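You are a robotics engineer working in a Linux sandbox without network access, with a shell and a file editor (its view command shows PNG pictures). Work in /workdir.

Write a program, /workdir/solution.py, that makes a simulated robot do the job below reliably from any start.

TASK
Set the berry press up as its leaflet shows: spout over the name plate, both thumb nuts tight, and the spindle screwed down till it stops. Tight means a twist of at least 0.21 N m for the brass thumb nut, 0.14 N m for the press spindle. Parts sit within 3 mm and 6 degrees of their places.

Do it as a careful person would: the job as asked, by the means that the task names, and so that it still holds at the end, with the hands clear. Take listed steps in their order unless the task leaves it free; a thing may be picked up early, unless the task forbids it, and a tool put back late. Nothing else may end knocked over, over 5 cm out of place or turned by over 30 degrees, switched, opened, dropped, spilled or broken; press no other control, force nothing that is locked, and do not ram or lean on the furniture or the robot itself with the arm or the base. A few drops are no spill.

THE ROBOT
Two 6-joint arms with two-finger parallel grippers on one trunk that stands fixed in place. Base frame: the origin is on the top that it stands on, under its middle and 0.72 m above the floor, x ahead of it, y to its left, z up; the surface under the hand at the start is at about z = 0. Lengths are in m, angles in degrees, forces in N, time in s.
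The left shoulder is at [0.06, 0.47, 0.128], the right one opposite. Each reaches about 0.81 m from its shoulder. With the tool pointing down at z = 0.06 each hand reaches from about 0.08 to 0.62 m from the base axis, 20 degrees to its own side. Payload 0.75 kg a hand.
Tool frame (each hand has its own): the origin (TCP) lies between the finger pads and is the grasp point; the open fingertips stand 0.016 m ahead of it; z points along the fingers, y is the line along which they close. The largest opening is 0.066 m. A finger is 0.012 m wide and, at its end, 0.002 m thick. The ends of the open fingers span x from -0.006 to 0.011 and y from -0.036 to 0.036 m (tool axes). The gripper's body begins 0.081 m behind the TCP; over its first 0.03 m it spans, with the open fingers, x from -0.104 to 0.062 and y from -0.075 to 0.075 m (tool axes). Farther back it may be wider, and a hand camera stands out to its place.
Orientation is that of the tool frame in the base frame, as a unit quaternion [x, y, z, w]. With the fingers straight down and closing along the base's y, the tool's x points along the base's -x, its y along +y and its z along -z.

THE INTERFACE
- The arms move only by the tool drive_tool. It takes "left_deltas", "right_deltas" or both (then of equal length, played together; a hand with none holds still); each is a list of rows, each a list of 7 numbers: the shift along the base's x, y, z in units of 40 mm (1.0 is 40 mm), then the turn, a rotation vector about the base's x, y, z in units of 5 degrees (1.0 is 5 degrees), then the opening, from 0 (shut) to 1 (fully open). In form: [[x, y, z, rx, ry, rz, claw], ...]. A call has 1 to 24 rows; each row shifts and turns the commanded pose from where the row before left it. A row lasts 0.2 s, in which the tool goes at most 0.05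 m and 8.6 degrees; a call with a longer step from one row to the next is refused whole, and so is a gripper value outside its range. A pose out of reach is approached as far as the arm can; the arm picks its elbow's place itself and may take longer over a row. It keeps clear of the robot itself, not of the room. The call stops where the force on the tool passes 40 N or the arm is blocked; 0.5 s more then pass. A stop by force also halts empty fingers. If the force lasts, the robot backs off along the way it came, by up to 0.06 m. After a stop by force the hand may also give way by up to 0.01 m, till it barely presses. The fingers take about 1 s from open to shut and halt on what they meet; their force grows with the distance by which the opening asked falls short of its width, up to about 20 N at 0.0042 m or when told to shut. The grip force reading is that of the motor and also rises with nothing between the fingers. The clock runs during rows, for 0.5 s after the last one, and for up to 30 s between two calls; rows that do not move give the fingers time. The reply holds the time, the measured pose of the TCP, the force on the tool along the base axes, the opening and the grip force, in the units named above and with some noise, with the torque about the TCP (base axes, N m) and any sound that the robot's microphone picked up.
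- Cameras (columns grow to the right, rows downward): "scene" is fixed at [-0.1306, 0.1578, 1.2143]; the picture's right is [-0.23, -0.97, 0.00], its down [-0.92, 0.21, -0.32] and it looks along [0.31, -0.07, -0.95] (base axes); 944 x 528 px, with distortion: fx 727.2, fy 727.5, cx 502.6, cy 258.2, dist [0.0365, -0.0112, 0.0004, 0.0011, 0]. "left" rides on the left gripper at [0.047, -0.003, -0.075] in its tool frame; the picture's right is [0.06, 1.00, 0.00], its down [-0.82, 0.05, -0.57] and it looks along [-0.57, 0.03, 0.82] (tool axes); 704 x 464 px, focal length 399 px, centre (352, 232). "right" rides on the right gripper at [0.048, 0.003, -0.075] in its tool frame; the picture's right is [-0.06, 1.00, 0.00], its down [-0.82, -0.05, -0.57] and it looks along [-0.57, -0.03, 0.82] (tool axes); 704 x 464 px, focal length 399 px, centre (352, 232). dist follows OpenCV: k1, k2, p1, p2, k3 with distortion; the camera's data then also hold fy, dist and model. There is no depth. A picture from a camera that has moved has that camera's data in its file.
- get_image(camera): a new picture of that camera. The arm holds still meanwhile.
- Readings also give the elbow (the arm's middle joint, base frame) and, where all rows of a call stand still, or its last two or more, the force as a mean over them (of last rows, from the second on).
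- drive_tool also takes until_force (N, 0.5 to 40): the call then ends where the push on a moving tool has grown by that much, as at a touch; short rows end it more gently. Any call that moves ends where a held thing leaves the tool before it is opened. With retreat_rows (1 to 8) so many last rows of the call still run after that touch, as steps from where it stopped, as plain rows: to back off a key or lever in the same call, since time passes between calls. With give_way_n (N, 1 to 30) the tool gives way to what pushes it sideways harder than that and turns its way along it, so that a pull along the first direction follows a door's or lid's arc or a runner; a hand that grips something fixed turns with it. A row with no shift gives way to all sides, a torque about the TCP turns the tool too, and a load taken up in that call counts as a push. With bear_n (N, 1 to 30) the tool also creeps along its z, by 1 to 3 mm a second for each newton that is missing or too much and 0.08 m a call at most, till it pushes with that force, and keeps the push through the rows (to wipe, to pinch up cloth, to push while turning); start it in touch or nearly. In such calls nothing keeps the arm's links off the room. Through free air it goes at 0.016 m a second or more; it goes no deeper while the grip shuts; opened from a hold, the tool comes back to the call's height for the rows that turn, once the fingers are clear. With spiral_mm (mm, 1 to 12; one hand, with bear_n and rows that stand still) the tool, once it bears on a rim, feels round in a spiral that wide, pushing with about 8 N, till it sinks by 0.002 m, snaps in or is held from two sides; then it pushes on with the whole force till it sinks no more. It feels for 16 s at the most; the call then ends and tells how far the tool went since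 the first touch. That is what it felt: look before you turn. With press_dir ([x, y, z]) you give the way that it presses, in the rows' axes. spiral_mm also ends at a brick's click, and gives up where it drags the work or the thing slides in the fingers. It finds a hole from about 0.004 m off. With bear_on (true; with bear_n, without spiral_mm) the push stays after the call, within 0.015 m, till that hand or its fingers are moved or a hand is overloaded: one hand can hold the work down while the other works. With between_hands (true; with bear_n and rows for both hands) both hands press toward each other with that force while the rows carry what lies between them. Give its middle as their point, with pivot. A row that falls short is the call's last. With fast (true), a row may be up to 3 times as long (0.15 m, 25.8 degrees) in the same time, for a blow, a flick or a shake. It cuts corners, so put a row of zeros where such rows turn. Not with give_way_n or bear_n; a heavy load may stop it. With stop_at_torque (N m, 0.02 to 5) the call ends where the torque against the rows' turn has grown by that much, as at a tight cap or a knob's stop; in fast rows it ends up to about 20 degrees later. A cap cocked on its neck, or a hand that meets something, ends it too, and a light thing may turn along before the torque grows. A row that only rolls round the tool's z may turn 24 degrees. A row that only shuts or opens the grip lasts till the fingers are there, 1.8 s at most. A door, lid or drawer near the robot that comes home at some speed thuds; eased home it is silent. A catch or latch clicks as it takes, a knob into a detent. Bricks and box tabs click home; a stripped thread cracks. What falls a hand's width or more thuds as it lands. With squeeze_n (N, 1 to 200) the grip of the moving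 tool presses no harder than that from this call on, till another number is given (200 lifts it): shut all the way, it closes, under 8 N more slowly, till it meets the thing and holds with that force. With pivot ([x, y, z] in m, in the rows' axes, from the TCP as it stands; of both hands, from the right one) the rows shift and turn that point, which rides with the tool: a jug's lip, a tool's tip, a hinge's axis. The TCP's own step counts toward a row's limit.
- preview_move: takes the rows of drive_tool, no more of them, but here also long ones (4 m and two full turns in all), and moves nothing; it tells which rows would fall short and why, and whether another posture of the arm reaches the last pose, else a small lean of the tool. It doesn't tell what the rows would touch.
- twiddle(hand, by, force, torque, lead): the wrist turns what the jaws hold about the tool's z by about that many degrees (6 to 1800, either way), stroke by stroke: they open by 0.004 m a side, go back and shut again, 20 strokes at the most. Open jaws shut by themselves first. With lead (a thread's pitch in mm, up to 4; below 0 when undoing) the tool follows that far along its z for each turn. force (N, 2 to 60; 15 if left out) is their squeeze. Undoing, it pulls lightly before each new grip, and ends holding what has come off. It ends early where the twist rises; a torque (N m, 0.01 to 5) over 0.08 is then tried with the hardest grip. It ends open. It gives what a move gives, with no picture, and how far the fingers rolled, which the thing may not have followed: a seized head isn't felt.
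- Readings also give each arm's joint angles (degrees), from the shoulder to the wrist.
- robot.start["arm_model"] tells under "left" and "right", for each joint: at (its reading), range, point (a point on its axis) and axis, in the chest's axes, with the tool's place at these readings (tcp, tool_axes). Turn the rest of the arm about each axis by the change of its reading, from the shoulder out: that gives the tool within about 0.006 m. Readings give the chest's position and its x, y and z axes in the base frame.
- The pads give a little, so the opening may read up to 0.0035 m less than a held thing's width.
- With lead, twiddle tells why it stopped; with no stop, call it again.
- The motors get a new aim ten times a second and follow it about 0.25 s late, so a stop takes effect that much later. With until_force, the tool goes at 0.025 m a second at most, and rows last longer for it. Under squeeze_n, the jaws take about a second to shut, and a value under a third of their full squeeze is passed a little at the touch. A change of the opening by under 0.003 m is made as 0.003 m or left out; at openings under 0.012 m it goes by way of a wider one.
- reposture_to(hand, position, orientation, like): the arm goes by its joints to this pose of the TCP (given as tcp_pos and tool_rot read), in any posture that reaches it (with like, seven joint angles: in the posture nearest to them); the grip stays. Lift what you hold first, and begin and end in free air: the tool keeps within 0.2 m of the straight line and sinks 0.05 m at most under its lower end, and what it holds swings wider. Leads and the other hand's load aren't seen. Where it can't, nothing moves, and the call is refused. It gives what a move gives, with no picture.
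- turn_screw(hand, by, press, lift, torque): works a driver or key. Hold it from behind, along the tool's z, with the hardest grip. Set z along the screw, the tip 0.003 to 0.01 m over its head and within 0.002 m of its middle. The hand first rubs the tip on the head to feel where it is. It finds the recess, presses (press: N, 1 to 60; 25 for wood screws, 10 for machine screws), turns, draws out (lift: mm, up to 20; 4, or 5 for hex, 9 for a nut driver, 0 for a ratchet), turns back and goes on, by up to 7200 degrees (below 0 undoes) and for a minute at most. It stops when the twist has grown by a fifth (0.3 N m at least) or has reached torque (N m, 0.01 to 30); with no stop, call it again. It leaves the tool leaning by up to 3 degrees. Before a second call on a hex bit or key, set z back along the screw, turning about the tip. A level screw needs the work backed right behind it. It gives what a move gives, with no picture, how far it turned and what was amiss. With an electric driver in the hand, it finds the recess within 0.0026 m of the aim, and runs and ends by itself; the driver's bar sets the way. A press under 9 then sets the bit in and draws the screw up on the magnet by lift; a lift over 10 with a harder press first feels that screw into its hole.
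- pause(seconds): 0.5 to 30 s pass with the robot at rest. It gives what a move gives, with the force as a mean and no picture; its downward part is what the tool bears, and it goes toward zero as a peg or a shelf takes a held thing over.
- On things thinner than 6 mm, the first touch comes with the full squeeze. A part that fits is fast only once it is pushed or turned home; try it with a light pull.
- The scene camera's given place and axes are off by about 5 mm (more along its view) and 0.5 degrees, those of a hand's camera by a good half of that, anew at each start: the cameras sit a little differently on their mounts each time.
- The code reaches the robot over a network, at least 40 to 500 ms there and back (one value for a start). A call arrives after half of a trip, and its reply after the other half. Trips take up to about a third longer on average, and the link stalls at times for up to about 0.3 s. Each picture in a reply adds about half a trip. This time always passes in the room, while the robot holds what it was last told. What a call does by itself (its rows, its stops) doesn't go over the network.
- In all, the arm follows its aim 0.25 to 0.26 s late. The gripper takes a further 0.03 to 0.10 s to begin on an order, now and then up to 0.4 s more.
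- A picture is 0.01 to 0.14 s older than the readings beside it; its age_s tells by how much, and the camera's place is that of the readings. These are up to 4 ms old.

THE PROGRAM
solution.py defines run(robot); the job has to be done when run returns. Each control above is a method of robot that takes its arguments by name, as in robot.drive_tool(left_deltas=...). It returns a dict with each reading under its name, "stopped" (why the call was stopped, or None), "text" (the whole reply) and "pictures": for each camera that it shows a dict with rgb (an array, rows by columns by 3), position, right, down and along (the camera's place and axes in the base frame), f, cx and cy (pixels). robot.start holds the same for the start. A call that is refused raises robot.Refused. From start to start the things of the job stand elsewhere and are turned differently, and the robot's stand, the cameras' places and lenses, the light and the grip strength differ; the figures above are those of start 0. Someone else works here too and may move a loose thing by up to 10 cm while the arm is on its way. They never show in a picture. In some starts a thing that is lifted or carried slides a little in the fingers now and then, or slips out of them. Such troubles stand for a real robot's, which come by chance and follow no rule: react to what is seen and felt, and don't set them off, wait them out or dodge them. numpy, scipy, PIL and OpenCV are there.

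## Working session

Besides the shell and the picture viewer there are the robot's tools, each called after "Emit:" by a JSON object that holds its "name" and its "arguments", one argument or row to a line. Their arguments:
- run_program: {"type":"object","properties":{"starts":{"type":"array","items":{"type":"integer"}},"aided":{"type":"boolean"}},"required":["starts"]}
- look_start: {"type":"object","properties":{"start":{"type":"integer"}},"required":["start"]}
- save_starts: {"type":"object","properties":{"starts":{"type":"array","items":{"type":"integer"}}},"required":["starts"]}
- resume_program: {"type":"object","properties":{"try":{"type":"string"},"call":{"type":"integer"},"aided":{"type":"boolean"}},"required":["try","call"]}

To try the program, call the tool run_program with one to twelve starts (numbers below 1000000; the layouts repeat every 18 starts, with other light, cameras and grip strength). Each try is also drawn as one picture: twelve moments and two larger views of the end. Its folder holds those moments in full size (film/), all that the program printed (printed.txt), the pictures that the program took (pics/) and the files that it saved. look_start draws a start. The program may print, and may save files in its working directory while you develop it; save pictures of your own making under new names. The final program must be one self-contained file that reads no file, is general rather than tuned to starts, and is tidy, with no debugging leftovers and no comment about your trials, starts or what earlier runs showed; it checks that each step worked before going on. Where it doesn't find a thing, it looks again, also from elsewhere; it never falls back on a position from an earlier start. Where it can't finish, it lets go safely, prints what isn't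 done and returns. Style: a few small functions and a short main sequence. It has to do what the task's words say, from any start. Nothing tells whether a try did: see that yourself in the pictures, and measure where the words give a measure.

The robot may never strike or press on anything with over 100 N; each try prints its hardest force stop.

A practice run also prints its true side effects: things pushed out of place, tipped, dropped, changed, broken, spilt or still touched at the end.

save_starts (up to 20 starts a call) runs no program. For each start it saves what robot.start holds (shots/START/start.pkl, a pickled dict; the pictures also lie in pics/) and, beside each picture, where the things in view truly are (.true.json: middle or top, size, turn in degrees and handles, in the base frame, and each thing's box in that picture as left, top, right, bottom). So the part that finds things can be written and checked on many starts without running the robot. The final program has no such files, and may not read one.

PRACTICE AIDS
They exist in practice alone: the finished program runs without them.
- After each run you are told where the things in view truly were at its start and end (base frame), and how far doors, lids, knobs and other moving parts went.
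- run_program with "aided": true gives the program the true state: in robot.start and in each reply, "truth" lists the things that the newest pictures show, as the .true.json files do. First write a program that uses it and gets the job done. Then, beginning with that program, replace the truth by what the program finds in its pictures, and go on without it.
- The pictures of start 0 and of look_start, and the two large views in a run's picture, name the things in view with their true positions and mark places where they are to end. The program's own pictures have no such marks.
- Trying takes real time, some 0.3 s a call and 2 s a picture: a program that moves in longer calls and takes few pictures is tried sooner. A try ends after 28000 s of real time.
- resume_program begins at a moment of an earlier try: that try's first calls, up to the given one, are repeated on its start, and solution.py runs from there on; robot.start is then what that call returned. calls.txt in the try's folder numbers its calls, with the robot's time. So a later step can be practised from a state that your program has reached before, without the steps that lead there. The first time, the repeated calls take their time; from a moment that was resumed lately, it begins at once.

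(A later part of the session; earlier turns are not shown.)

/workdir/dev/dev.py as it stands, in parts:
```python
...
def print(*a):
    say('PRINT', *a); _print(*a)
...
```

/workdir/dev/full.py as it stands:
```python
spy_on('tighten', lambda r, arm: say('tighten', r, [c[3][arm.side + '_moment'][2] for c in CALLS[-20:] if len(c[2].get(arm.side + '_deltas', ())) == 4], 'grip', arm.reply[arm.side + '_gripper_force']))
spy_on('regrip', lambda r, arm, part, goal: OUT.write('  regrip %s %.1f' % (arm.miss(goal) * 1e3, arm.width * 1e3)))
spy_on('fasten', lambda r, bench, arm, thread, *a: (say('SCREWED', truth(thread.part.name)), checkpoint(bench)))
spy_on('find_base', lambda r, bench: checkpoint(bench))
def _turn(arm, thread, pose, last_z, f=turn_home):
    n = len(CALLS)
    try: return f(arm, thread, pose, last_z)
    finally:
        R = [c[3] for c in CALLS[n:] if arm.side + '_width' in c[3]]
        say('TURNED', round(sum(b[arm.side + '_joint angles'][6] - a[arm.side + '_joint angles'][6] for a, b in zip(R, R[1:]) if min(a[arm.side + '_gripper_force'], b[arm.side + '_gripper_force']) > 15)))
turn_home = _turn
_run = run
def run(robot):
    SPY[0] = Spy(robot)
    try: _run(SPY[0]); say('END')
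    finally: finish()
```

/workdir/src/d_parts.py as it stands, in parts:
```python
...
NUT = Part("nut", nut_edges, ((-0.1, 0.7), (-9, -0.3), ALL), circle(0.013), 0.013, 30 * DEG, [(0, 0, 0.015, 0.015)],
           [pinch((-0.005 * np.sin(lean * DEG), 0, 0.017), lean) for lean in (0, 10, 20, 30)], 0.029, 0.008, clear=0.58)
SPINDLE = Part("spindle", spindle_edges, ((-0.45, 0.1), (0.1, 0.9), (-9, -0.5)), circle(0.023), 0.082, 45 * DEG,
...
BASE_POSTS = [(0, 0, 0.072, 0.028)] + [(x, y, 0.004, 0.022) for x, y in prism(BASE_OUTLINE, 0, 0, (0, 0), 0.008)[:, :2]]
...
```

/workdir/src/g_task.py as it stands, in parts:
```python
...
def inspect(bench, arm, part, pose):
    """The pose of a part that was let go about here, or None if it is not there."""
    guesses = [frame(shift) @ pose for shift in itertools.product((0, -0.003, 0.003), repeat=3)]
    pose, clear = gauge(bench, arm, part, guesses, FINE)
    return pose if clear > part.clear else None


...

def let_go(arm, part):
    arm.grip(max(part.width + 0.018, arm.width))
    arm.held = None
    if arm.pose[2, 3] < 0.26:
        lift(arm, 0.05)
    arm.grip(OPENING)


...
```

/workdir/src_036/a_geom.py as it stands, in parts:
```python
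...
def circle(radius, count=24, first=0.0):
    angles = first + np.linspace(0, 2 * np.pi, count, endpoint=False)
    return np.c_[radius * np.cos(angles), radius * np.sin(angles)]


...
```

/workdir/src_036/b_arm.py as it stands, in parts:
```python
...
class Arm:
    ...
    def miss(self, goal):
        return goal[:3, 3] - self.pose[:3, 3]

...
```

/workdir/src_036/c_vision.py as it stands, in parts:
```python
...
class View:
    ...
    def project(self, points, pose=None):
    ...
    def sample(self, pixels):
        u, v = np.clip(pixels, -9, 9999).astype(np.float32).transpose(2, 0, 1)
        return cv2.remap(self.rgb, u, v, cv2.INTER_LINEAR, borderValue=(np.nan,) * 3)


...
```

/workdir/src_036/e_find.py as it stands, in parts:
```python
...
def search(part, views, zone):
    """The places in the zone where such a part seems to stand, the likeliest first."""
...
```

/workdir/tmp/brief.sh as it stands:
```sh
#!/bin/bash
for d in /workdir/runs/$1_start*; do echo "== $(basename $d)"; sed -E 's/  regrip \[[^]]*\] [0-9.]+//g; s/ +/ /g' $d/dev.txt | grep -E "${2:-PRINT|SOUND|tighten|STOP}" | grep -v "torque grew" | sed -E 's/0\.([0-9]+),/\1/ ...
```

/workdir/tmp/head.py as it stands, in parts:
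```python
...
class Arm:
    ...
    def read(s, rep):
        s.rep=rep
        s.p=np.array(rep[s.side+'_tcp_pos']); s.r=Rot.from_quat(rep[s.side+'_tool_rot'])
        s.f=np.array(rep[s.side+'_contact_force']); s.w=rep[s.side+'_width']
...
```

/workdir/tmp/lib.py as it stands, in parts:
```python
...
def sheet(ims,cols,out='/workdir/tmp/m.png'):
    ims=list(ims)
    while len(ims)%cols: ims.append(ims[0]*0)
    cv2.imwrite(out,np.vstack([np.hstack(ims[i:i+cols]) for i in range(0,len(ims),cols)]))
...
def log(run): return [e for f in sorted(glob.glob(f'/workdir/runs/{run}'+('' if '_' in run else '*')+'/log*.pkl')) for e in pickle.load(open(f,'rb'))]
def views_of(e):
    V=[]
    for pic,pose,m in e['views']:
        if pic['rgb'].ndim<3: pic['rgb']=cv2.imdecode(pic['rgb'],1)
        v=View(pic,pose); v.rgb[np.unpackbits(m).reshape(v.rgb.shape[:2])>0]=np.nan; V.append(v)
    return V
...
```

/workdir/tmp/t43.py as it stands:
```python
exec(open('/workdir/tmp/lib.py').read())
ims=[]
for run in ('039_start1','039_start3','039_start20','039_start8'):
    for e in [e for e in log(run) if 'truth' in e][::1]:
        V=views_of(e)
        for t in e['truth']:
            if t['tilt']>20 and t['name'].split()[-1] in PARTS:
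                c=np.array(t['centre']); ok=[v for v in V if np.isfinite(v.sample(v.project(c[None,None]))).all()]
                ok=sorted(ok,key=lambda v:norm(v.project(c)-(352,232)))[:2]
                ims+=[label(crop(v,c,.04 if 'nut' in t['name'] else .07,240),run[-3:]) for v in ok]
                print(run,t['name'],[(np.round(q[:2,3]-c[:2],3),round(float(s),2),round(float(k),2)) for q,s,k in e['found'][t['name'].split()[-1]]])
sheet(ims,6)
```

```bash
cd /workdir && sed -i "s/and t\['name'\].split()\[-1\] in PARTS/and t['name'].split()[-1] in e['found']/" tmp/t43.py; python3 tmp/t43.py | cut -c1-200 && python3 - <<'EOF'
import glob,numpy as np,re,collections,pickle
ev=collections.defaultdict(list)
for f in glob.glob('/workdir/runs/03[5689]*/dev.txt'):
    L=open(f).read().replace('  regrip','\n').split('\n'); part=None
    for i,l in enumerate(L):
        m=re.search(r'plan (\w+)',l)
        if m:
            part=m[1]; c=re.search(r'close .* (\d\.\d+)$',L[i-1])
            if c: ev[part,'close'].append(float(c[1]))
        m=re.search(r'pre-grasp .* (\d\.\d+)$',l.strip())
        if m: ev[part,'pre'].append(float(m[1]))
for k,v in ev.items(): print(k,len(v),np.sort(v)[:6],np.median(v))
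EOF
```

```text
039_start1 brass thumb nut [(array([-0.004, -0.001]), 0.87, 0.91), (array([-0.031,  0.042]), 0.85, 0.91), (array([-0.24 , -0.114]), 0.56, 0.72)]
039_start1 brass thumb nut [(array([-0.032,  0.041]), 0.93, 0.9), (array([-0.002,  0.004]), 0.89, 0.88), (array([-0.244, -0.119]), 0.52, 0.71)]
039_start1 pressure block [(array([-0.505, -0.247]), 0.51, 0.67), (array([0.022, 0.047]), 0.49, 0.59), (array([0.022, 0.073]), 0.49, 0.58), (array([0.015, 0.102]), 0.46, 0.5), (array([0.001, 0.255]), 
039_start1 pressure block [(array([0.181, 0.026]), 0.44, 0.56), (array([0.031, 0.078]), 0.41, 0.57), (array([0.037, 0.036]), 0.38, 0.58), (array([0.009, 0.258]), 0.43, 0.49), (array([0.028, 0.111]), 0
039_start3 brass thumb nut [(array([-0.004, -0.002]), 0.9, 0.94), (array([ 0.032, -0.114]), 0.93, 0.91), (array([-0.053, -0.059]), 0.55, 0.76)]
039_start3 brass thumb nut [(array([ 0.033, -0.113]), 0.95, 0.92), (array([-0.004, -0.001]), 0.9, 0.94), (array([-0.051, -0.063]), 0.56, 0.71)]
039_start20 brass thumb nut [(array([-0.004, -0.001]), 0.93, 0.97), (array([0.073, 0.077]), 0.9, 0.9), (array([-0.046,  0.171]), 0.51, 0.76)]
039_start20 brass thumb nut [(array([0.073, 0.078]), 0.96, 0.9), (array([-0.053,  0.173]), 0.55, 0.69)]
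039_start8 press spindle [(array([-0.043,  0.002]), 0.41, 0.63)]
039_start8 press spindle [(array([-0.037, -0.005]), 0.56, 0.51)]
('nut', 'close') 37 [0.75 0.79 0.8  0.8  0.81 0.82] 0.87
('nut', 'pre') 62 [0.41 0.71 0.75 0.75 0.76 0.76] 0.85
('yoke', 'close') 18 [0.84 0.87 0.87 0.89 0.89 0.9 ] 0.915
('yoke', 'pre') 18 [0.2  0.73 0.9  0.9  0.9  0.9 ] 0.9
('column', 'close') 36 [0.88 0.88 0.89 0.89 0.89 0.89] 0.91
('column', 'pre') 36 [0.81 0.81 0.82 0.82 0.82 0.83] 0.84
('spindle', 'close') 19 [0.87 0.88 0.88 0.88 0.88 0.88] 0.89
('spindle', 'pre') 31 [0.64 0.64 0.67 0.69 0.7  0.73] 0.81
('block', 'close') 17 [0.76 0.79 0.81 0.84 0.84 0.88] 0.88
('block', 'pre') 18 [0.82 0.83 0.84 0.85 0.85 0.86] 0.87
('plate', 'close') 18 [0.72 0.76 0.77 0.78 0.83 0.83] 0.85
('plate', 'pre') 18 [0.67 0.69 0.7  0.73 0.73 0.74] 0.75
('drum', 'close') 18 [0.76 0.76 0.76 0.76 0.77 0.77] 0.78
('drum', 'pre') 18 [0.67 0.69 0.71 0.72 0.73 0.74] 0.76
('pan', 'close') 12 [0.87 0.88 0.88 0.89 0.89 0.91] 0.91
('pan', 'pre') 12 [0.79 0.79 0.8  0.8  0.81 0.81] 0.8200000000000001
```

View /workdir/tmp/m.png

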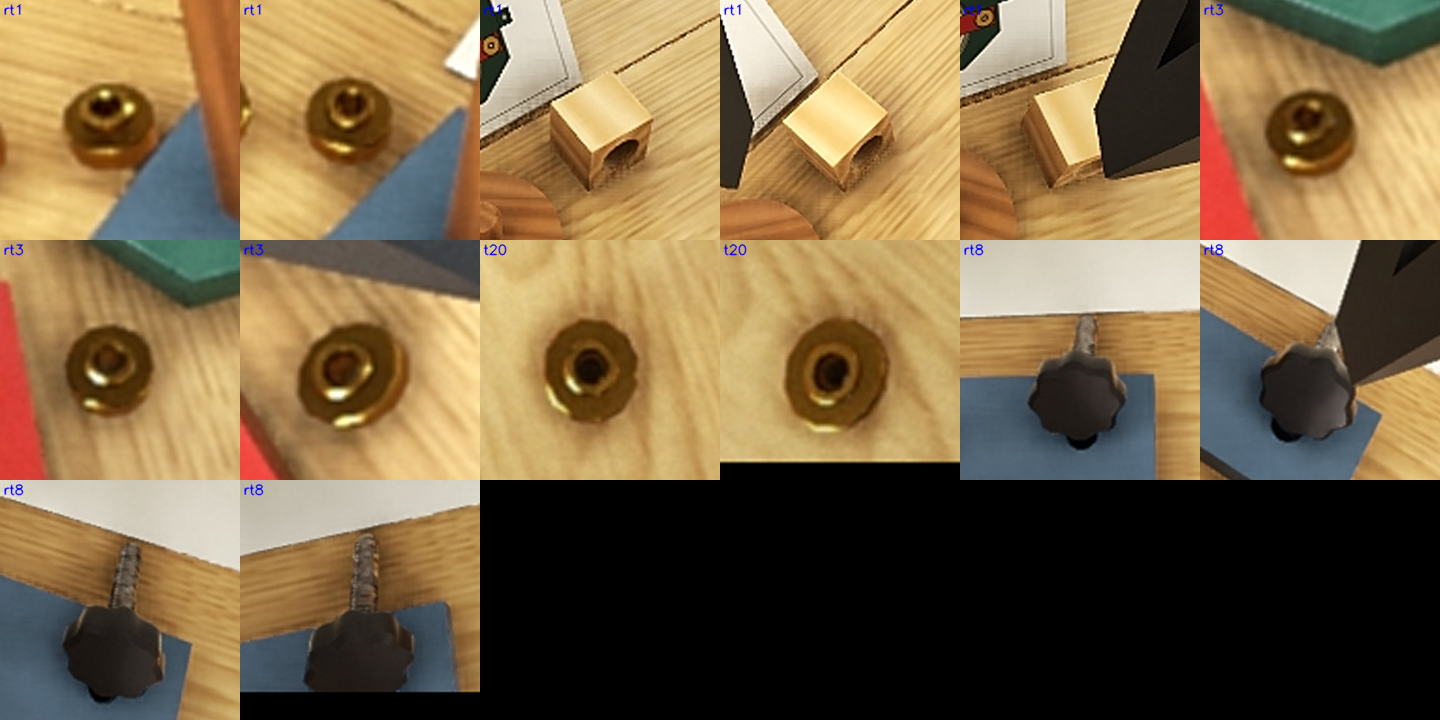

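```bash
cd /workdir && python3 - <<'EOF'
p='/workdir/src/g_task.py'; s=open(p).read()
s=s.replace("""        let_go(arm, part)
        pose = inspect(bench, arm, part, seat) if norm(arm.miss(seat)[:2]) < 0.08 else None
""","""        pose = pose if arm.held is None else arm.pose @ arm.held
        let_go(arm, part)
        pose = inspect(bench, arm, part, seat) if pose is not None and norm((pose - seat)[:2, 3]) < 0.03 else None
""")
open(p,'w').write(s)
p='/workdir/src/d_parts.py'; s=open(p).read()
s=s.replace("0.029, 0.008, clear=0.58)","0.029, 0.008, clear=0.64)")
open(p,'w').write(s)
EOF
./build.sh dev/dev.py dev/full.py && python3 -c "
exec(open('/workdir/tmp/lib.py').read()); print(len(BASE_POSTS), np.array(BASE_POSTS)[:4])"
```

```text
built 1335
90 [[ 0.      0.      0.072   0.028 ]
 [ 0.075  -0.1051  0.004   0.022 ]
 [ 0.075  -0.0973  0.004   0.022 ]
 [ 0.075  -0.0895  0.004   0.022 ]]
```

Emit:
{"name": "run_program", "arguments": {
  "starts": [54,55,56,57,58,59,60,61,62,63,66,68]
}}

```text
start 54: the program ran to its end; ended at 426 s after 241 calls; force stops 0; side effects: none; picture: runs/040_start54/film.png
truly, at the start (base frame, m): juice pan middle [0.17, 0.199, 0.013], turned -102.0 degrees; slatted press drum middle [0.213, 0.406, 0.038], turned -96.0 degrees; pressing plate middle [0.386, 0.297, 0.018], turned -108.0 degrees; pressure block middle [0.355, 0.16, 0.02], turned -90.0 degrees; red yoke middle [0.181, -0.3, 0.012], turned -96.0 degrees; oak column middle [0.325, -0.305, 0.082], turned -99.0 degrees; oak column middle [0.316, -0.365, 0.082], turned -99.0 degrees; press spindle middle [0.303, -0.449, 0.047], turned -99.0 degrees; brass thumb nut middle [0.274, -0.213, 0.008], turned -94.0 degrees; brass thumb nut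 middle [0.369, -0.23, 0.008], turned -120.0 degrees; carousel leaflet middle [0.485, -0.46, 0.133], turned 85.0 degrees; spindle holder middle [0.314, -0.38, 0.023], turned -99.0 degrees; press leaflet middle [0.572, 0.376, 0.133], turned -95.0 degrees
truly, at the end (base frame, m): juice pan middle [0.233, -0.017, 0.037], turned -96.0 degrees; slatted press drum middle [0.25, -0.019, 0.066], turned -165.0 degrees; pressing plate middle [0.386, 0.297, 0.018], turned -108.0 degrees; pressure block middle [0.355, 0.16, 0.02], turned -90.0 degrees; red yoke middle [0.181, -0.3, 0.012], turned -96.0 degrees; oak column middle [0.325, -0.305, 0.082], turned -99.0 degrees; oak column middle [0.316, -0.365, 0.082], turned -99.0 degrees; press spindle middle [0.303, -0.449, 0.047], turned -99.0 degrees; brass thumb nut middle [0.274, -0.213, 0.008], turned -94.0 degrees; brass thumb nut middle [0.369, -0.23, 0.008], turned -120.0 degrees; spindle holder middle [0.314, -0.38, 0.023], turned -99.0 degrees
Trying again: the plate was not found.
Trying again: the plate was not found.
Trying again: the plate was not found.
Trying again: the plate was not found.
Trying again: the plate was not found.
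Trying again: the plate was not found.
Stopped: the plate could not be set.
Not set: plate, block, column, column, yoke, nut, nut, spindle
Not tight: nut, nut, spindle

start 55: the program ran to its end; ended at 1502 s after 946 calls; force stops 0; side effects: none; picture: runs/040_start55/film.png
truly, at the start (base frame, m): juice pan middle [0.144, 0.212, 0.013], turned -98.0 degrees; slatted press drum middle [0.252, 0.371, 0.038], turned -83.0 degrees; pressing plate middle [0.357, 0.347, 0.018], turned -117.0 degrees; pressure block middle [0.385, 0.245, 0.02], turned -47.0 degrees; red yoke middle [0.182, -0.282, 0.012], turned -66.0 degrees; oak column middle [0.406, -0.228, 0.082], turned -91.0 degrees; oak column middle [0.404, -0.288, 0.082], turned -91.0 degrees; press spindle middle [0.403, -0.373, 0.047], turned -91.0 degrees; brass thumb nut middle [0.393, -0.126, 0.008], turned -78.0 degrees; brass thumb nut middle [0.309, -0.164, 0.008], turned -92.0 degrees; spindle holder middle [0.404, -0.303, 0.023], turned -91.0 degrees
truly, at the end (base frame, m): juice pan middle [0.249, 0.012, 0.037], turned -84.0 degrees; slatted press drum middle [0.267, 0.014, 0.066], turned -152.0 degrees; pressing plate middle [0.266, 0.013, 0.096], turned -124.0 degrees; pressure block middle [0.265, 0.013, 0.11], turned -83.0 degrees; red yoke middle [0.266, 0.014, 0.148], turned -83.0 degrees; oak column middle [0.277, -0.074, 0.08], turned -54.0 degrees; oak column middle [0.255, 0.101, 0.08], turned -129.0 degrees; press spindle middle [0.266, 0.014, 0.174], turned -58.0 degrees; brass thumb nut middle [0.277, -0.073, 0.162], turned -87.0 degrees; brass thumb nut middle [0.256, 0.101, 0.162], turned -127.0 degrees; spindle holder middle [0.404, -0.303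, 0.023], turned -91.0 degrees

start 56: the program ran to its end; ended at 1889 s after 968 calls; force stops 0; side effects: none; picture: runs/040_start56/film.png
truly, at the start (base frame, m): juice pan middle [0.177, 0.124, 0.013], turned -126.0 degrees; slatted press drum middle [0.301, 0.391, 0.038], turned -73.0 degrees; pressing plate middle [0.444, 0.274, 0.018], turned -105.0 degrees; pressure block middle [0.413, 0.131, 0.02], turned -51.0 degrees; red yoke middle [0.113, -0.181, 0.012], turned -118.0 degrees; oak column middle [0.32, -0.255, 0.082], turned -97.0 degrees; oak column middle [0.313, -0.315, 0.082], turned -97.0 degrees; press spindle middle [0.303, -0.399, 0.047], turned -97.0 degrees; brass thumb nut middle [0.214, -0.256, 0.008], turned -72.0 degrees; brass thumb nut middle [0.174, -0.354, 0.008], turned -91.0 degrees; spindle holder middle [0.311, -0.33, 0.023], turned -97.0 degrees; press leaflet middle [0.615, 0.313, 0.133], turned -100.0 degrees; carousel leaflet middle [0.463, -0.487, 0.133], turned 80.0 degrees
truly, at the end (base frame, m): juice pan middle [0.254, -0.022, 0.037], turned -102.0 degrees; slatted press drum middle [0.267, -0.026, 0.066], turned -122.0 degrees; pressing plate middle [0.267, -0.026, 0.096], turned -131.0 degrees; pressure block middle [0.267, -0.026, 0.11], turned -10.0 degrees; red yoke middle [0.268, -0.026, 0.148], turned -100.0 degrees; oak column middle [0.283, 0.061, 0.08], turned -48.0 degrees; oak column middle [0.252, -0.113, 0.08], turned -2.0 degrees; press spindle middle [0.268, -0.026, 0.174], turned -57.0 degrees; brass thumb nut middle [0.253, -0.113, 0.162], turned -42.0 degrees; brass thumb nut middle [0.283, 0.06, 0.162], turned 44.0 degrees; spindle holder middle [0.311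, -0.33, 0.023], turned -97.0 degrees; carousel leaflet middle [0.463, -0.487, 0.133], turned 80.0 degrees
Trying again: the block is no longer where it was seen.

start 57: the program ran to its end; ended at 2037 s after 1026 calls; force stops 0; side effects: none; picture: runs/040_start57/film.png
truly, at the start (base frame, m): juice pan middle [0.131, 0.238, 0.013], turned -80.0 degrees; slatted press drum middle [0.228, 0.396, 0.038], turned -100.0 degrees; pressing plate middle [0.37, 0.37, 0.018], turned -100.0 degrees; pressure block middle [0.326, 0.144, 0.02], turned -109.0 degrees; red yoke middle [0.119, -0.186, 0.012], turned -95.0 degrees; oak column middle [0.32, -0.279, 0.082], turned -85.0 degrees; oak column middle [0.325, -0.339, 0.082], turned -85.0 degrees; press spindle middle [0.332, -0.424, 0.047], turned -85.0 degrees; brass thumb nut middle [0.266, -0.16, 0.008], turned -116.0 degrees; brass thumb nut middle [0.204, -0.233, 0.008], turned -59.0 degrees; spindle holder middle [0.327, -0.354, 0.023], turned -85.0 degrees; carousel leaflet middle [0.489, -0.429, 0.133], turned 88.0 degrees
truly, at the end (base frame, m): juice pan middle [0.219, 0.001, 0.037], turned -93.0 degrees; slatted press drum middle [0.233, 0.0, 0.066], turned -165.0 degrees; pressing plate middle [0.234, 0.0, 0.096], turned -114.0 degrees; pressure block middle [0.235, 0.001, 0.11], turned -2.0 degrees; red yoke middle [0.234, 0.0, 0.148], turned -92.0 degrees; oak column middle [0.237, 0.088, 0.08], turned -27.0 degrees; oak column middle [0.23, -0.087, 0.08], turned 18.0 degrees; press spindle middle [0.234, 0.0, 0.174], turned -49.0 degrees; brass thumb nut middle [0.237, 0.089, 0.162], turned -112.0 degrees; brass thumb nut middle [0.231, -0.087, 0.162], turned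 -41.0 degrees; spindle holder middle [0.326, -0.353, 0.023], turned -85.0 degrees
Trying again: the pan slipped out of the fingers.

start 58: the program ran to its end; ended at 1855 s after 1048 calls; force stops 0; side effects: none; picture: runs/040_start58/film.png
truly, at the start (base frame, m): juice pan middle [0.14, 0.194, 0.013], turned -85.0 degrees; slatted press drum middle [0.307, 0.401, 0.038], turned -80.0 degrees; pressing plate middle [0.433, 0.288, 0.018], turned -109.0 degrees; pressure block middle [0.333, 0.16, 0.02], turned -61.0 degrees; red yoke middle [0.126, -0.149, 0.012], turned -94.0 degrees; oak column middle [0.298, -0.278, 0.082], turned -101.0 degrees; oak column middle [0.286, -0.337, 0.082], turned -101.0 degrees; press spindle middle [0.269, -0.42, 0.047], turned -101.0 degrees; brass thumb nut middle [0.294, -0.192, 0.008], turned -64.0 degrees; brass thumb nut middle [0.176, -0.289, 0.008], turned -94.0 degrees; spindle holder middle [0.283, -0.352, 0.023], turned -101.0 degrees; carousel leaflet middle [0.425, -0.47, 0.133], turned 78.0 degrees; press leaflet middle [0.605, 0.307, 0.133], turned -102.0 degrees; sheep turntable middle [0.645, -0.291, 0.084], turned 78.0 degrees
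truly, at the end (base frame, m): juice pan middle [0.231, -0.001, 0.037], turned -102.0 degrees; slatted press drum middle [0.246, -0.002, 0.066], turned -150.0 degrees; pressing plate middle [0.245, -0.003, 0.096], turned -136.0 degrees; pressure block middle [0.245, -0.003, 0.11], turned -12.0 degrees; red yoke middle [0.245, -0.004, 0.148], turned -102.0 degrees; oak column middle [0.264, 0.082, 0.08], turned -58.0 degrees; oak column middle [0.228, -0.089, 0.08], turned -7.0 degrees; press spindle middle [0.245, -0.004, 0.174], turned -114.0 degrees; brass thumb nut middle [0.228, -0.089, 0.162], turned -80.0 degrees; brass thumb nut middle [0.264, 0.083, 0.162], turned -21.0 degrees; spindle holder middle [0.283, -0.352, 0.023], turned -101.0 degrees; carousel leaflet middle [0.425, -0.47, 0.133], turned 78.0 degrees

start 59: the program ran to its end; ended at 1563 s after 987 calls; force stops 0; side effects: none; picture: runs/040_start59/film.png
truly, at the start (base frame, m): juice pan middle [0.158, 0.201, 0.013], turned -124.0 degrees; slatted press drum middle [0.255, 0.43, 0.038], turned -90.0 degrees; pressing plate middle [0.431, 0.355, 0.018], turned -103.0 degrees; pressure block middle [0.451, 0.158, 0.02], turned -81.0 degrees; red yoke middle [0.116, -0.214, 0.012], turned -91.0 degrees; oak column middle [0.346, -0.251, 0.082], turned -93.0 degrees; oak column middle [0.343, -0.311, 0.082], turned -93.0 degrees; press spindle middle [0.338, -0.396, 0.047], turned -93.0 degrees; brass thumb nut middle [0.257, -0.187, 0.008], turned -114.0 degrees; brass thumb nut middle [0.176, -0.301, 0.008], turned -80.0 degrees; spindle holder middle [0.342, -0.326, 0.023], turned -93.0 degrees; carousel leaflet middle [0.502, -0.428, 0.133], turned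 85.0 degrees
truly, at the end (base frame, m): juice pan middle [0.255, 0.019, 0.037], turned -96.0 degrees; slatted press drum middle [0.271, 0.015, 0.066], turned -165.0 degrees; pressing plate middle [0.271, 0.015, 0.096], turned -108.0 degrees; pressure block middle [0.272, 0.015, 0.11], turned -95.0 degrees; red yoke middle [0.27, 0.015, 0.148], turned -95.0 degrees; oak column middle [0.263, -0.071, 0.08], turned 2.0 degrees; oak column middle [0.279, 0.103, 0.08], turned -111.0 degrees; press spindle middle [0.27, 0.015, 0.174], turned -66.0 degrees; brass thumb nut middle [0.279, 0.103, 0.162], turned -67.0 degrees; brass thumb nut middle [0.263, -0.072, 0.162], turned -98.0 degrees; spindle holder middle [0.342, -0.326, 0.023], turned -93.0 degrees
Trying again: the drum slipped out of the fingers.
Trying again: the drum was not found.
Trying again: the nut slipped out of the fingers.

start 60: the program ran to its end; ended at 2008 s after 1067 calls; force stops 0; side effects: none; picture: runs/040_start60/film.png
truly, at the start (base frame, m): juice pan middle [0.137, 0.166, 0.013], turned -91.0 degrees; slatted press drum middle [0.216, 0.419, 0.038], turned -119.0 degrees; pressing plate middle [0.303, 0.22, 0.018], turned -99.0 degrees; pressure block middle [0.439, 0.134, 0.02], turned -124.0 degrees; red yoke middle [0.133, -0.23, 0.012], turned -111.0 degrees; oak column middle [0.324, -0.256, 0.082], turned -106.0 degrees; oak column middle [0.307, -0.314, 0.082], turned -106.0 degrees; press spindle middle [0.283, -0.396, 0.047], turned -106.0 degrees; brass thumb nut middle [0.257, -0.172, 0.008], turned -111.0 degrees; brass thumb nut middle [0.227, -0.242, 0.008], turned -132.0 degrees; carousel leaflet middle [0.471, -0.45, 0.133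], turned 83.0 degrees; spindle holder middle [0.303, -0.329, 0.023], turned -106.0 degrees; green cross middle [0.656, -0.413, 0.006], turned 128.0 degrees; sheep turntable middle [0.677, -0.255, 0.084], turned 83.0 degrees
truly, at the end (base frame, m): juice pan middle [0.241, 0.003, 0.037], turned -98.0 degrees; slatted press drum middle [0.256, 0.002, 0.066], turned 179.0 degrees; pressing plate middle [0.258, 0.002, 0.096], turned -103.0 degrees; pressure block middle [0.258, 0.001, 0.11], turned -98.0 degrees; red yoke middle [0.257, 0.002, 0.148], turned -98.0 degrees; oak column middle [0.246, -0.085, 0.08], turned -85.0 degrees; oak column middle [0.268, 0.089, 0.08], turned -82.0 degrees; press spindle middle [0.257, 0.002, 0.174], turned 152.0 degrees; brass thumb nut middle [0.246, -0.085, 0.162], turned -69.0 degrees; brass thumb nut middle [0.269, 0.089, 0.162], turned -68.0 degrees; spindle holder middle [0.302, -0.329, 0.023], turned -106.0 degrees

start 61: the program ran to its end; ended at 1708 s after 1005 calls; force stops 0; side effects: none; picture: runs/040_start61/film.png
truly, at the start (base frame, m): juice pan middle [0.119, 0.168, 0.013], turned -114.0 degrees; slatted press drum middle [0.282, 0.393, 0.038], turned -123.0 degrees; pressing plate middle [0.381, 0.367, 0.018], turned -91.0 degrees; pressure block middle [0.35, 0.163, 0.02], turned -52.0 degrees; red yoke middle [0.1, -0.171, 0.012], turned -103.0 degrees; oak column middle [0.34, -0.237, 0.082], turned -87.0 degrees; oak column middle [0.343, -0.296, 0.082], turned -87.0 degrees; press spindle middle [0.347, -0.381, 0.047], turned -87.0 degrees; brass thumb nut middle [0.24, -0.217, 0.008], turned -90.0 degrees; brass thumb nut middle [0.18, -0.286, 0.008], turned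 -67.0 degrees; spindle holder middle [0.343, -0.311, 0.023], turned -87.0 degrees; carousel leaflet middle [0.528, -0.417, 0.133], turned 90.0 degrees
truly, at the end (base frame, m): juice pan middle [0.241, 0.003, 0.037], turned -91.0 degrees; slatted press drum middle [0.255, 0.003, 0.066], turned -179.0 degrees; pressing plate middle [0.255, 0.002, 0.096], turned -90.0 degrees; pressure block middle [0.256, 0.002, 0.11], turned 1.0 degrees; red yoke middle [0.255, 0.002, 0.148], turned -90.0 degrees; oak column middle [0.255, -0.086, 0.08], turned -11.0 degrees; oak column middle [0.255, 0.09, 0.08], turned -111.0 degrees; press spindle middle [0.255, 0.002, 0.174], turned -44.0 degrees; brass thumb nut middle [0.256, -0.086, 0.162], turned -48.0 degrees; brass thumb nut middle [0.255, 0.09, 0.162], turned -96.0 degrees; spindle holder middle [0.344, -0.311, 0.023], turned -87.0 degrees
Trying again: the drum is no longer where it was seen.

start 62: the program ran to its end; ended at 1931 s after 1020 calls; force stops 0; side effects: none; picture: runs/040_start62/film.png
truly, at the start (base frame, m): juice pan middle [0.149, 0.177, 0.013], turned -126.0 degrees; slatted press drum middle [0.279, 0.394, 0.038], turned -112.0 degrees; pressing plate middle [0.4, 0.315, 0.018], turned -95.0 degrees; pressure block middle [0.359, 0.107, 0.02], turned -65.0 degrees; red yoke middle [0.119, -0.133, 0.012], turned -61.0 degrees; oak column middle [0.31, -0.303, 0.082], turned -98.0 degrees; oak column middle [0.302, -0.363, 0.082], turned -98.0 degrees; press spindle middle [0.291, -0.447, 0.047], turned -98.0 degrees; brass thumb nut middle [0.24, -0.199, 0.008], turned -71.0 degrees; brass thumb nut middle [0.215, -0.273, 0.008], turned -88.0 degrees;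 spindle holder middle [0.3, -0.378, 0.023], turned -98.0 degrees; carousel leaflet middle [0.471, -0.463, 0.133], turned 83.0 degrees
truly, at the end (base frame, m): juice pan middle [0.234, -0.013, 0.037], turned -97.0 degrees; slatted press drum middle [0.25, -0.015, 0.066], turned -170.0 degrees; pressing plate middle [0.25, -0.015, 0.096], turned -127.0 degrees; pressure block middle [0.25, -0.016, 0.11], turned 84.0 degrees; red yoke middle [0.249, -0.015, 0.148], turned -97.0 degrees; oak column middle [0.26, 0.072, 0.08], turned -45.0 degrees; oak column middle [0.24, -0.102, 0.08], turned -60.0 degrees; press spindle middle [0.249, -0.015, 0.174], turned -54.0 degrees; brass thumb nut middle [0.24, -0.102, 0.162], turned -40.0 degrees; brass thumb nut middle [0.26, 0.073, 0.162], turned -38.0 degrees; spindle holder middle [0.3, -0.377, 0.023], turned -98.0 degrees
Trying again: the plate is not under the hand.

start 63: the program ran to its end; ended at 1735 s after 927 calls; force stops 0; side effects: none; picture: runs/040_start63/film.png
truly, at the start (base frame, m): juice pan middle [0.155, 0.226, 0.013], turned -116.0 degrees; slatted press drum middle [0.287, 0.374, 0.038], turned -110.0 degrees; pressing plate middle [0.419, 0.269, 0.018], turned -120.0 degrees; pressure block middle [0.399, 0.167, 0.02], turned -112.0 degrees; red yoke middle [0.078, -0.231, 0.012], turned -76.0 degrees; oak column middle [0.279, -0.31, 0.082], turned -115.0 degrees; oak column middle [0.253, -0.364, 0.082], turned -115.0 degrees; press spindle middle [0.218, -0.441, 0.047], turned -115.0 degrees; brass thumb nut middle [0.315, -0.181, 0.008], turned -124.0 degrees; brass thumb nut middle [0.168, -0.316, 0.008], turned -125.0 degrees; spindle holder middle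 [0.247, -0.378, 0.023], turned -115.0 degrees; carousel leaflet middle [0.387, -0.519, 0.133], turned 76.0 degrees; press leaflet middle [0.608, 0.292, 0.133], turned -104.0 degrees
truly, at the end (base frame, m): juice pan middle [0.209, -0.042, 0.037], turned -105.0 degrees; slatted press drum middle [0.227, -0.045, 0.066], turned -156.0 degrees; pressing plate middle [0.225, -0.046, 0.096], turned -148.0 degrees; pressure block middle [0.225, -0.046, 0.11], turned -105.0 degrees; red yoke middle [0.226, -0.046, 0.148], turned -104.0 degrees; oak column middle [0.205, -0.131, 0.08], turned -35.0 degrees; oak column middle [0.247, 0.039, 0.08], turned -130.0 degrees; press spindle middle [0.226, -0.046, 0.174], turned -119.0 degrees; brass thumb nut middle [0.205, -0.131, 0.162], turned -18.0 degrees; brass thumb nut middle [0.247, 0.04, 0.162], turned -45.0 degrees; spindle holder middle [0.245, -0.378, 0.023], turned -114.0 degrees; carousel leaflet middle [0.387, -0.519, 0.133], turned 76.0 degrees

start 66: the program ran to its end; ended at 1429 s after 1014 calls; force stops 0; side effects: none; picture: runs/040_start66/film.png
truly, at the start (base frame, m): juice pan middle [0.107, 0.227, 0.013], turned -105.0 degrees; slatted press drum middle [0.234, 0.434, 0.038], turned -72.0 degrees; pressing plate middle [0.372, 0.339, 0.018], turned -87.0 degrees; pressure block middle [0.37, 0.22, 0.02], turned -45.0 degrees; red yoke middle [0.121, -0.177, 0.012], turned -94.0 degrees; oak column middle [0.366, -0.192, 0.082], turned -86.0 degrees; oak column middle [0.37, -0.252, 0.082], turned -86.0 degrees; press spindle middle [0.377, -0.337, 0.047], turned -86.0 degrees; brass thumb nut middle [0.296, -0.234, 0.008], turned -72.0 degrees; brass thumb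 nut middle [0.28, -0.178, 0.008], turned -72.0 degrees; spindle holder middle [0.371, -0.267, 0.023], turned -86.0 degrees
truly, at the end (base frame, m): 
Trying again: the nut slipped out of the fingers.
Trying again: the nut slipped out of the fingers.
Stopped: the nut could not be set.
Not set: nut, spindle
Not tight: nut, spindle

start 68: the program ran to its end; ended at 1655 s after 1038 calls; force stops 0; side effects: none; picture: runs/040_start68/film.png
truly, at the start (base frame, m): juice pan middle [0.209, 0.195, 0.013], turned -94.0 degrees; slatted press drum middle [0.29, 0.416, 0.038], turned -115.0 degrees; pressing plate middle [0.377, 0.361, 0.018], turned -104.0 degrees; pressure block middle [0.343, 0.258, 0.02], turned -96.0 degrees; red yoke middle [0.193, -0.24, 0.012], turned -75.0 degrees; oak column middle [0.38, -0.222, 0.082], turned -98.0 degrees; oak column middle [0.371, -0.282, 0.082], turned -98.0 degrees; press spindle middle [0.359, -0.366, 0.047], turned -98.0 degrees; brass thumb nut middle [0.285, -0.199, 0.008], turned -92.0 degrees; brass thumb nut middle [0.276, -0.329, 0.008], turned -91.0 degrees; spindle holder middle [0.369, -0.297, 0.023], turned -98.0 degrees; carousel leaflet middle [0.534, -0.405, 0.133], turned 90.0 degrees
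truly, at the end (base frame, m): juice pan middle [0.247, 0.015, 0.037], turned -90.0 degrees; slatted press drum middle [0.263, 0.015, 0.066], turned 155.0 degrees; pressing plate middle [0.263, 0.015, 0.096], turned -118.0 degrees; pressure block middle [0.264, 0.015, 0.11], turned -90.0 degrees; red yoke middle [0.262, 0.015, 0.148], turned -90.0 degrees; oak column middle [0.263, -0.073, 0.08], turned -69.0 degrees; oak column middle [0.262, 0.104, 0.08], turned -68.0 degrees; press spindle middle [0.262, 0.015, 0.174], turned -89.0 degrees; brass thumb nut middle [0.262, 0.103, 0.162], turned -40.0 degrees; brass thumb nut middle [0.262, -0.073, 0.162], turned -33.0 degrees; spindle holder middle [0.369, -0.297, 0.023], turned -98.0 degrees
Trying again: the column was not found.
```

```bash
cd /workdir; tmp/brief.sh 040 "SOUND|TURNED|STOP" 75 | sed -E 's/\[([0-9]+) [0-9]+s\] /\1 /; s/drive_tool stopped in//' | tr '\n' ';' | sed 's/==/\n/g'; echo; grep -h "tighten" runs/040*/dev.txt | sed -E 's/.*tighten ([0-9.]+).*/\1/' | sort | head -5 | tr '\n' ' '; echo; grep survey runs/040_start54/dev.txt | cut -c1-260; sed 's/  regrip[^[]*\[[^]]*\] [0-9.]*//g' runs/040_start66/dev.txt | awk '/^\[(6[6-9][0-9]|[7-9][0-9][0-9]|10[0-9][0-9]) /' | cut -c1-170
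```

```text
 040_start54;
 040_start55;655 TURNED -2169;788 TURNED 2148;930 TURNED -1454;
 040_start56;672 TURNED -2162;821 TURNED 2162;952 TURNED 1439;
 040_start57;62 STOP  row 8 (left hand): the held thing left;62 SOUND ['heard: thud'];689 TURNED -2185;867 TURNED 2196;1010 TURNED 1439;
 040_start58;708 TURNED -2222;891 TURNED 2210;1032 TURNED 1454;
 040_start59;123 STOP  row 6 (left hand): the held thing lef;672 TURNED -2144;709 STOP  row 8 (right hand): the held thing l;709 SOUND ['heard: thud'];836 TURNED 2154;971 TURNED -1454;
 040_start60;758 TURNED -2167;908 TURNED 2215;1051 TURNED -1550;
 040_start61;700 TURNED -2143;846 TURNED 2160;989 TURNED -1440;
 040_start62;672 TURNED -2160;804 TURNED 2141;1004 TURNED 1440;
 040_start63;639 TURNED -2156;771 TURNED 2156;911 TURNED 1452;
 040_start66;552 STOP  row 5 (right hand): the held thing le;707 TURNED -2174;899 STOP  row 2 (right hand): the held thing l;
 040_start68;732 TURNED -2166;881 TURNED 2159;1022 TURNED -1439;
0.1 0.29 0.3 0.32 0.33 
[48 94s] survey pan:(185 194 0.69 0.94) drum:(216 403 0.82 0.78) plate: block:(355 154 0.66 0.90),(-120 -59 0.64 0.62),(-125 -91 0.61 0.62)
[110 205s] survey drum:(216 402 0.82 0.78) plate: block:(355 154 0.68 0.90),(-125 -92 0.61 0.61),(-120 -59 0.62 0.59)
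[176 319s] survey plate: block:(354 154 0.68 0.90),(-120 -56 0.64 0.61),(-125 -92 0.60 0.61)
[188 338s] survey plate: block:(354 155 0.64 0.82),(323 -42 0.51 0.60),(164 -20 0.57 0.52)
[200 358s] survey plate: block:(354 154 0.69 0.90),(-121 -61 0.65 0.61),(-125 -93 0.58 0.62)
[212 377s] survey plate: block:(354 154 0.64 0.80),(323 -39 0.50 0.60),(163 -18 0.57 0.52)
[224 397s] survey plate: block:(354 154 0.70 0.90),(-120 -60 0.64 0.60),(-125 -93 0.60 0.61)
[236 416s] survey plate: block:(354 155 0.63 0.79),(165 -10 0.57 0.51),(490 565 0.50 0.51)
[671 984s] STOP drive_tool stopped in row 24 (left hand): the torque grew by the amount asked; the commanded pose is now the measured one
[695 1019s] tighten 0.36 [0.27, 0.3, 0.27, 0.23, 0.21, 0.28, 0.24, 0.2, 0.21, 0.18, 0.17, 0.19, 0.18, 0.22, 0.24, 0.32, 0.28, 0.28, 0.32, 0.36] grip 28.3
[707 1036s] tighten 0.33 [0.18, 0.22, 0.24, 0.32, 0.28, 0.28, 0.32, 0.36, 0.17, 0.13, 0.21, 0.19, 0.2, 0.2, 0.29, 0.31, 0.33] grip 27.8
[707 1036s] TURNED -2174
[718 1051s] gauge nut moved [-0.2 -0.8  0.6 -2.4  0.5  8.7] at [ -0.2  87.2 152.2  -2.4   0.6   7.2] 0.88
[721 1062s] SCREWED []
[730 1073s] survey nut:(272 -204 0.76 0.93),(262 147 0.52 0.69) spindle:(381 -336 0.64 0.92)
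[733 1080s] close [ 0.5  0.2 -3.3 -0.   0.   9.5] 0.85
[733 1080s] plan nut 0.59 tilt 0 yaws 10 62
[736 1085s] pre-grasp [-0.5 -0.1 -0.3 -0.   0.2  0.4] 0.84
[743 1093s] gripped 0.0289
[753 1109s] gauge nut moved [-0.3  0.3  0.2 -0.3  1.6  0.6] at [ -0.  -86.4 191.2  -1.    1.2  60.5] 0.88
[760 1117s] gauge nut moved [-1.2 -0.3  0.4  0.1  0.1 -0.1] at [ -0.7 -89.4 188.1  -0.    0.3  60.3] 0.89
[767 1125s] lower (0.3 0.9 18.3) (-0.3 0.5 14.7) (-0.3 -0.9 9.6) (0.2 -0.1 6.3) (0.4 0.3 3.5) (-0.1 0.2 -1.6)
[772 1130s] gauge nut moved [ 0.  -0.6 -0.1  0.2 -0.   0.4] at [  0.6 -88.1 157.9   0.1   0.1  60.9] 0.84
[783 1143s] gauge nut moved [-0.4  0.2 -5.6  0.8  1.4  0.1] at [ -0.4 -88.2 154.4  -0.    1.7  60.1] 0.93
[785 1147s] plan nut 1.74 tilt 0 yaws 62 62
[788 1149s] pre-grasp [ 0.2  0.  -1.8  0.1  0.2 -0.1] 0.88
[796 1159s] gripped 0.0289
[806 1171s] gauge nut moved [ 0.8 -0.3  2.2 -1.6 -0.  -0.8] at [  2.  -87.4 197.3  -1.5  -0.9  59.1] 0.86
[813 1179s] gauge nut moved [-0.2  0.1  0.1  0.5 -0.2  0.6] at [ -1.2 -88.5 188.3   0.5  -0.1  59.5] 0.84
[819 1186s] lower (0.6 0.3 20.3) (-0.9 -0.5 13.7) (0.5 0.7 9.6) (-0.3 -0.3 4.6) (-0.6 -0.1 -0.5)
[824 1191s] gauge nut moved [-0.1 -0.2 -0.2  0.6  0.   0. ] at [ -0.1 -88.3 159.    0.7   0.6  59. ] 0.82
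[835 1204s] gauge nut moved [-0.4  0.4 -5.7  0.6  1.7  0.1] at [ -0.5 -88.2 154.3  -0.3   1.8  60.1] 0.93
[837 1209s] plan nut 1.76 tilt 0 yaws 62 62
[840 1211s] pre-grasp [ 0.2  0.3 -1.1  0.1  0.2 -0.4] 0.89
[847 1220s] gripped 0.0289
[857 1232s] gauge nut moved [-1.2  0.1  1.2 -1.1  0.1 -1.1] at [  0.7 -89.5 193.7  -1.3  -0.5  58.7] 0.85
[864 1240s] gauge nut moved [ 0.7 -0.4 -1.   0.   0.   0.4] at [  0.2 -87.4 190.2   0.5   0.1  59.5] 0.87
[870 1247s] lower (-0.4 -1.9 18.6) (-0.9 0.2 14.6) (0.2 0.4 11.0) (0.5 -0.2 5.1) (-0.0 -0.6 1.4)
[875 1252s] gauge nut moved [ 0.1 -0.   1.3  0.5  0.4 -0.1] at [  0.6 -88.2 162.7   0.4   0.5  58.6] 0.85
[886 1265s] gauge nut moved [-0.4  0.2 -5.6  0.6  1.3 -3.6] at [ -0.4 -88.3 154.4  -0.1   1.5  56.4] 0.93
[888 1269s] plan nut 1.74 tilt 0 yaws 88 62
[891 1273s] pre-grasp [ 0.5 -0.1 -2.3  0.   0.1 -1. ] 0.88
[897 1280s] gripped 0.0289
[899 1283s] STOP drive_tool stopped in row 2 (right hand): the held thing left the tool; the commanded pose is now the measured one
[899 1283s] PRINT Trying again: the nut slipped out of the fingers.
[910 1297s] gauge nut moved [-0.4  0.2 -5.6  0.7  1.3 -7. ] at [ -0.4 -88.2 154.4  -0.    1.5  53. ] 0.93
[912 1302s] plan nut 1.74 tilt 0 yaws 115 62
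[915 1305s] pre-grasp [ 0.1  0.2 -1.5 -0.1  0.2 -1.1] 0.87
[923 1314s] gripped 0.0289
[933 1329s] gauge nut moved [ 0.5 -0.2 -3.3 -1.4  0.9  3.8] at [  1.1 -88.7 189.7  -1.9   0.5  64.2] 0.86
[940 1337s] gauge nut moved [ 0.   0.4 -0.3  0.1  0.3  0.1] at [ -0.7 -87.8 188.8   0.1   0.3  64.2] 0.85
[947 1345s] lower (0.1 1.1 18.6) (0.7 1.0 14.7) (0.7 0.2 9.5) (-0.6 0.5 5.2) (0.4 0.1 2.6) (-0.5 0.5 -0.8)
[952 1350s] gauge nut moved [-0.2 -0.5  0.7  0.   0.3  0. ] at [ -0.2 -88.6 159.9   0.1   0.6  63.9] 0.84
[963 1363s] gauge nut moved [-0.4  0.2 -5.7  0.7  0.9  4. ] at [ -0.3 -88.3 154.3   0.2   1.2  64. ] 0.93
[965 1368s] plan nut 1.74 tilt 0 yaws 66 62
[968 1370s] pre-grasp [ 0.2  0.1 -1.6  0.   0.3  0.1] 0.89
[972 1375s] gripped 0.0289
[982 1387s] gauge nut moved [ 1.9 -0.3 -1.1 -1.4  0.3  1.6] at [  2.  -85.2 194.5  -1.2  -0.8  61.9] 0.88
[989 1396s] gauge nut moved [ 0.2 -0.7 -0.3  0.3 -0.3 -0.3] at [  1.  -88.6 189.2   0.3   0.2  61.8] 0.88
[995 1402s] lower (-0.3 -0.3 16.9) (-0.0 -0.1 11.8) (0.5 0.6 8.9) (-0.4 0.8 3.9) (0.0 0.1 0.1)
[1000 1408s] gauge nut moved [-0.2  0.8 -0.1  0.3 -0.2  1. ] at [ -1.1 -87.9 159.5   0.6  -0.6  62.9] 0.82
[1011 1420s] gauge nut moved [-0.5  0.2 -5.8  1.1  1.8  4.3] at [ -0.4 -88.3 154.2  -0.    2.2  64.3] 0.93
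[1012 1424s] PRINT Stopped: the nut could not be set.
[1012 1424s] PRINT Not set: nut, spindle
[1012 1424s] PRINT Not tight: nut, spindle
[1014 1428s] END
```

```bash
cd /workdir && grep -B3 -A6 "tighten 0.1 " runs/040*/dev.txt | sed 's/  regrip[^[]*\[[^]]*\] [0-9.]*//g' | cut -c1-250; grep -B2 -A2 "was not found" runs/040_start{59,68}/dev.txt | cut -c1-300; cat > tmp/t44.py <<'EOF'
exec(open('/workdir/tmp/lib.py').read())
e=[e for e in log(sys.argv[1]) if e['tag']=='survey' and e['n']==int(sys.argv[2])][0]
V=views_of(e)
sheet([cv2.resize(v.picture['rgb'][::-1,::-1,::-1],None,fx=.8,fy=.8) for v in V],2)
c=np.array([float(x) for x in sys.argv[3:6]]); r=float(sys.argv[6])
P=np.array([np.c_[c[:2]+circle(r*k),np.full(24,c[2])] for k in (.5,.7,.9)])
for v in V:
    R_,G,B=np.log(v.sample(v.project(P))).reshape(-1,3).T
    print([np.nanpercentile(x,(10,50,90)).round(2) for x in (R_-G,B-G,G)], (v.picture['rgb'][200,350]+4)/v.rgb[200,350])
EOF
python3 tmp/t44.py 040_start54 176 .386 .292 .01 .04 2>&1 | grep -v Warn
```

```text
runs/040_start62/dev.txt-[879 1660s] PLACED spindle [ -1.   -0.2 152.4   0.7   0.1  43.4] []
runs/040_start62/dev.txt-[884 1672s] pre-grasp [ 1.6  0.6 -0.  -0.  -0.   1.2] 0.75
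runs/040_start62/dev.txt-[929 1769s] STOP drive_tool stopped in row 3 (right hand): the torque grew by the amount asked; the commanded pose is now the measured one
runs/040_start62/dev.txt:[967 1832s] tighten 0.1 [0.07, 0.06, 0.05, 0.06, 0.08, 0.07, 0.0, 0.05, 0.05, 0.05, 0.06, 0.06, 0.02, 0.07, 0.03, 0.04, 0.05, 0.1, 0.07, 0.06] grip 32.8
runs/040_start62/dev.txt-[978 1856s] STOP drive_tool stopped in row 3 (right hand): the torque grew by the amount asked; the commanded pose is now the measured one
runs/040_start62/dev.txt-[999 1890s] tighten 0.33 [0.17, 0.2, 0.21, 0.16, 0.24, 0.26, 0.25, 0.28, 0.29, 0.28, 0.31, 0.29, 0.28, 0.3, 0.33] grip 32.9
runs/040_start62/dev.txt-[1004 1898s] tighten 0.46 [0.17, 0.2, 0.21, 0.16, 0.24, 0.26, 0.25, 0.28, 0.29, 0.28, 0.31, 0.29, 0.28, 0.3, 0.33, 0.29, 0.46] grip 32.9
runs/040_start62/dev.txt-[1004 1898s] TURNED 1440
runs/040_start62/dev.txt-[1015 1915s] gauge spindle moved [ 1.6 -1.3 -1.1  0.3 -1.4  1.2] at [  1.8  -1.1 128.1   0.3  -1.4   7.6] 0.79
runs/040_start62/dev.txt-[1018 1928s] SCREWED []
runs/040_start59/dev.txt-[123 195s] PRINT Trying again: the drum slipped out of the fingers.
runs/040_start59/dev.txt-[139 214s] survey drum: plate:(430 353 0.75 0.90) block:(448 156 0.59 0.88),(653 208 0.67 0.56),(482 296 0.49 0.54)
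runs/040_start59/dev.txt:[139 214s] PRINT Trying again: the drum was not found.
runs/040_start59/dev.txt-[151 231s] survey drum:(241 428 0.95 0.81) plate:(429 353 0.72 0.85),(436 165 0.39 0.43) block:(448 157 0.50 0.90),(-119 4 0.50 0.72),(-101 -47 0.54 0.63)
runs/040_start59/dev.txt-[154 237s] close [ 1.2 -0.7  1.  -0.1 -0.   0.1] 0.77
--
runs/040_start68/dev.txt-[450 656s] PLACED column [-0.2 88.1 21.4 -0.3  0.3 30. ] []
runs/040_start68/dev.txt-[459 669s] survey column:(352 -221 0.53 0.51) yoke:(191 -240 0.85 0.94) nut:(284 -198 0.89 0.91),(273 -330 0.93 0.86),(197 -233 0.59 0.77) spindle:(360 -366 0.68 0.94)
runs/040_start68/dev.txt:[459 669s] PRINT Trying again: the column was not found.
runs/040_start68/dev.txt-[471 686s] survey column:(378 -223 0.68 0.95),(377 -335 0.54 0.33),(366 -324 0.49 0.31) yoke:(190 -240 0.73 0.95) nut:(284 -199 0.91 0.93),(273 -330 0.96 0.88),(190 -241 0.61 0.73) spindle:(356 -367 0.71 0.91)
runs/040_start68/dev.txt-[474 694s] close [-0.8 -0.6 -0.7 -0.   0.   0. ] 0.9
  return _nanquantile_unchecked(
[array([nan, nan, nan], dtype=float32), array([nan, nan, nan], dtype=float32), array([nan, nan, nan], dtype=float32)] [160. 148. 105.]
[array([nan, nan, nan], dtype=float32), array([nan, nan, nan], dtype=float32), array([nan, nan, nan], dtype=float32)] [150. 138.  96.]
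[array([0.07, 0.12, 0.16]), array([-0.13, -0.08, -0.03]), array([-0.25, -0.1 ,  0.04])] [138. 125.  88.]
[array([nan, nan, nan], dtype=float32), array([nan, nan, nan], dtype=float32), array([nan, nan, nan], dtype=float32)] [147. 135.  98.]
```

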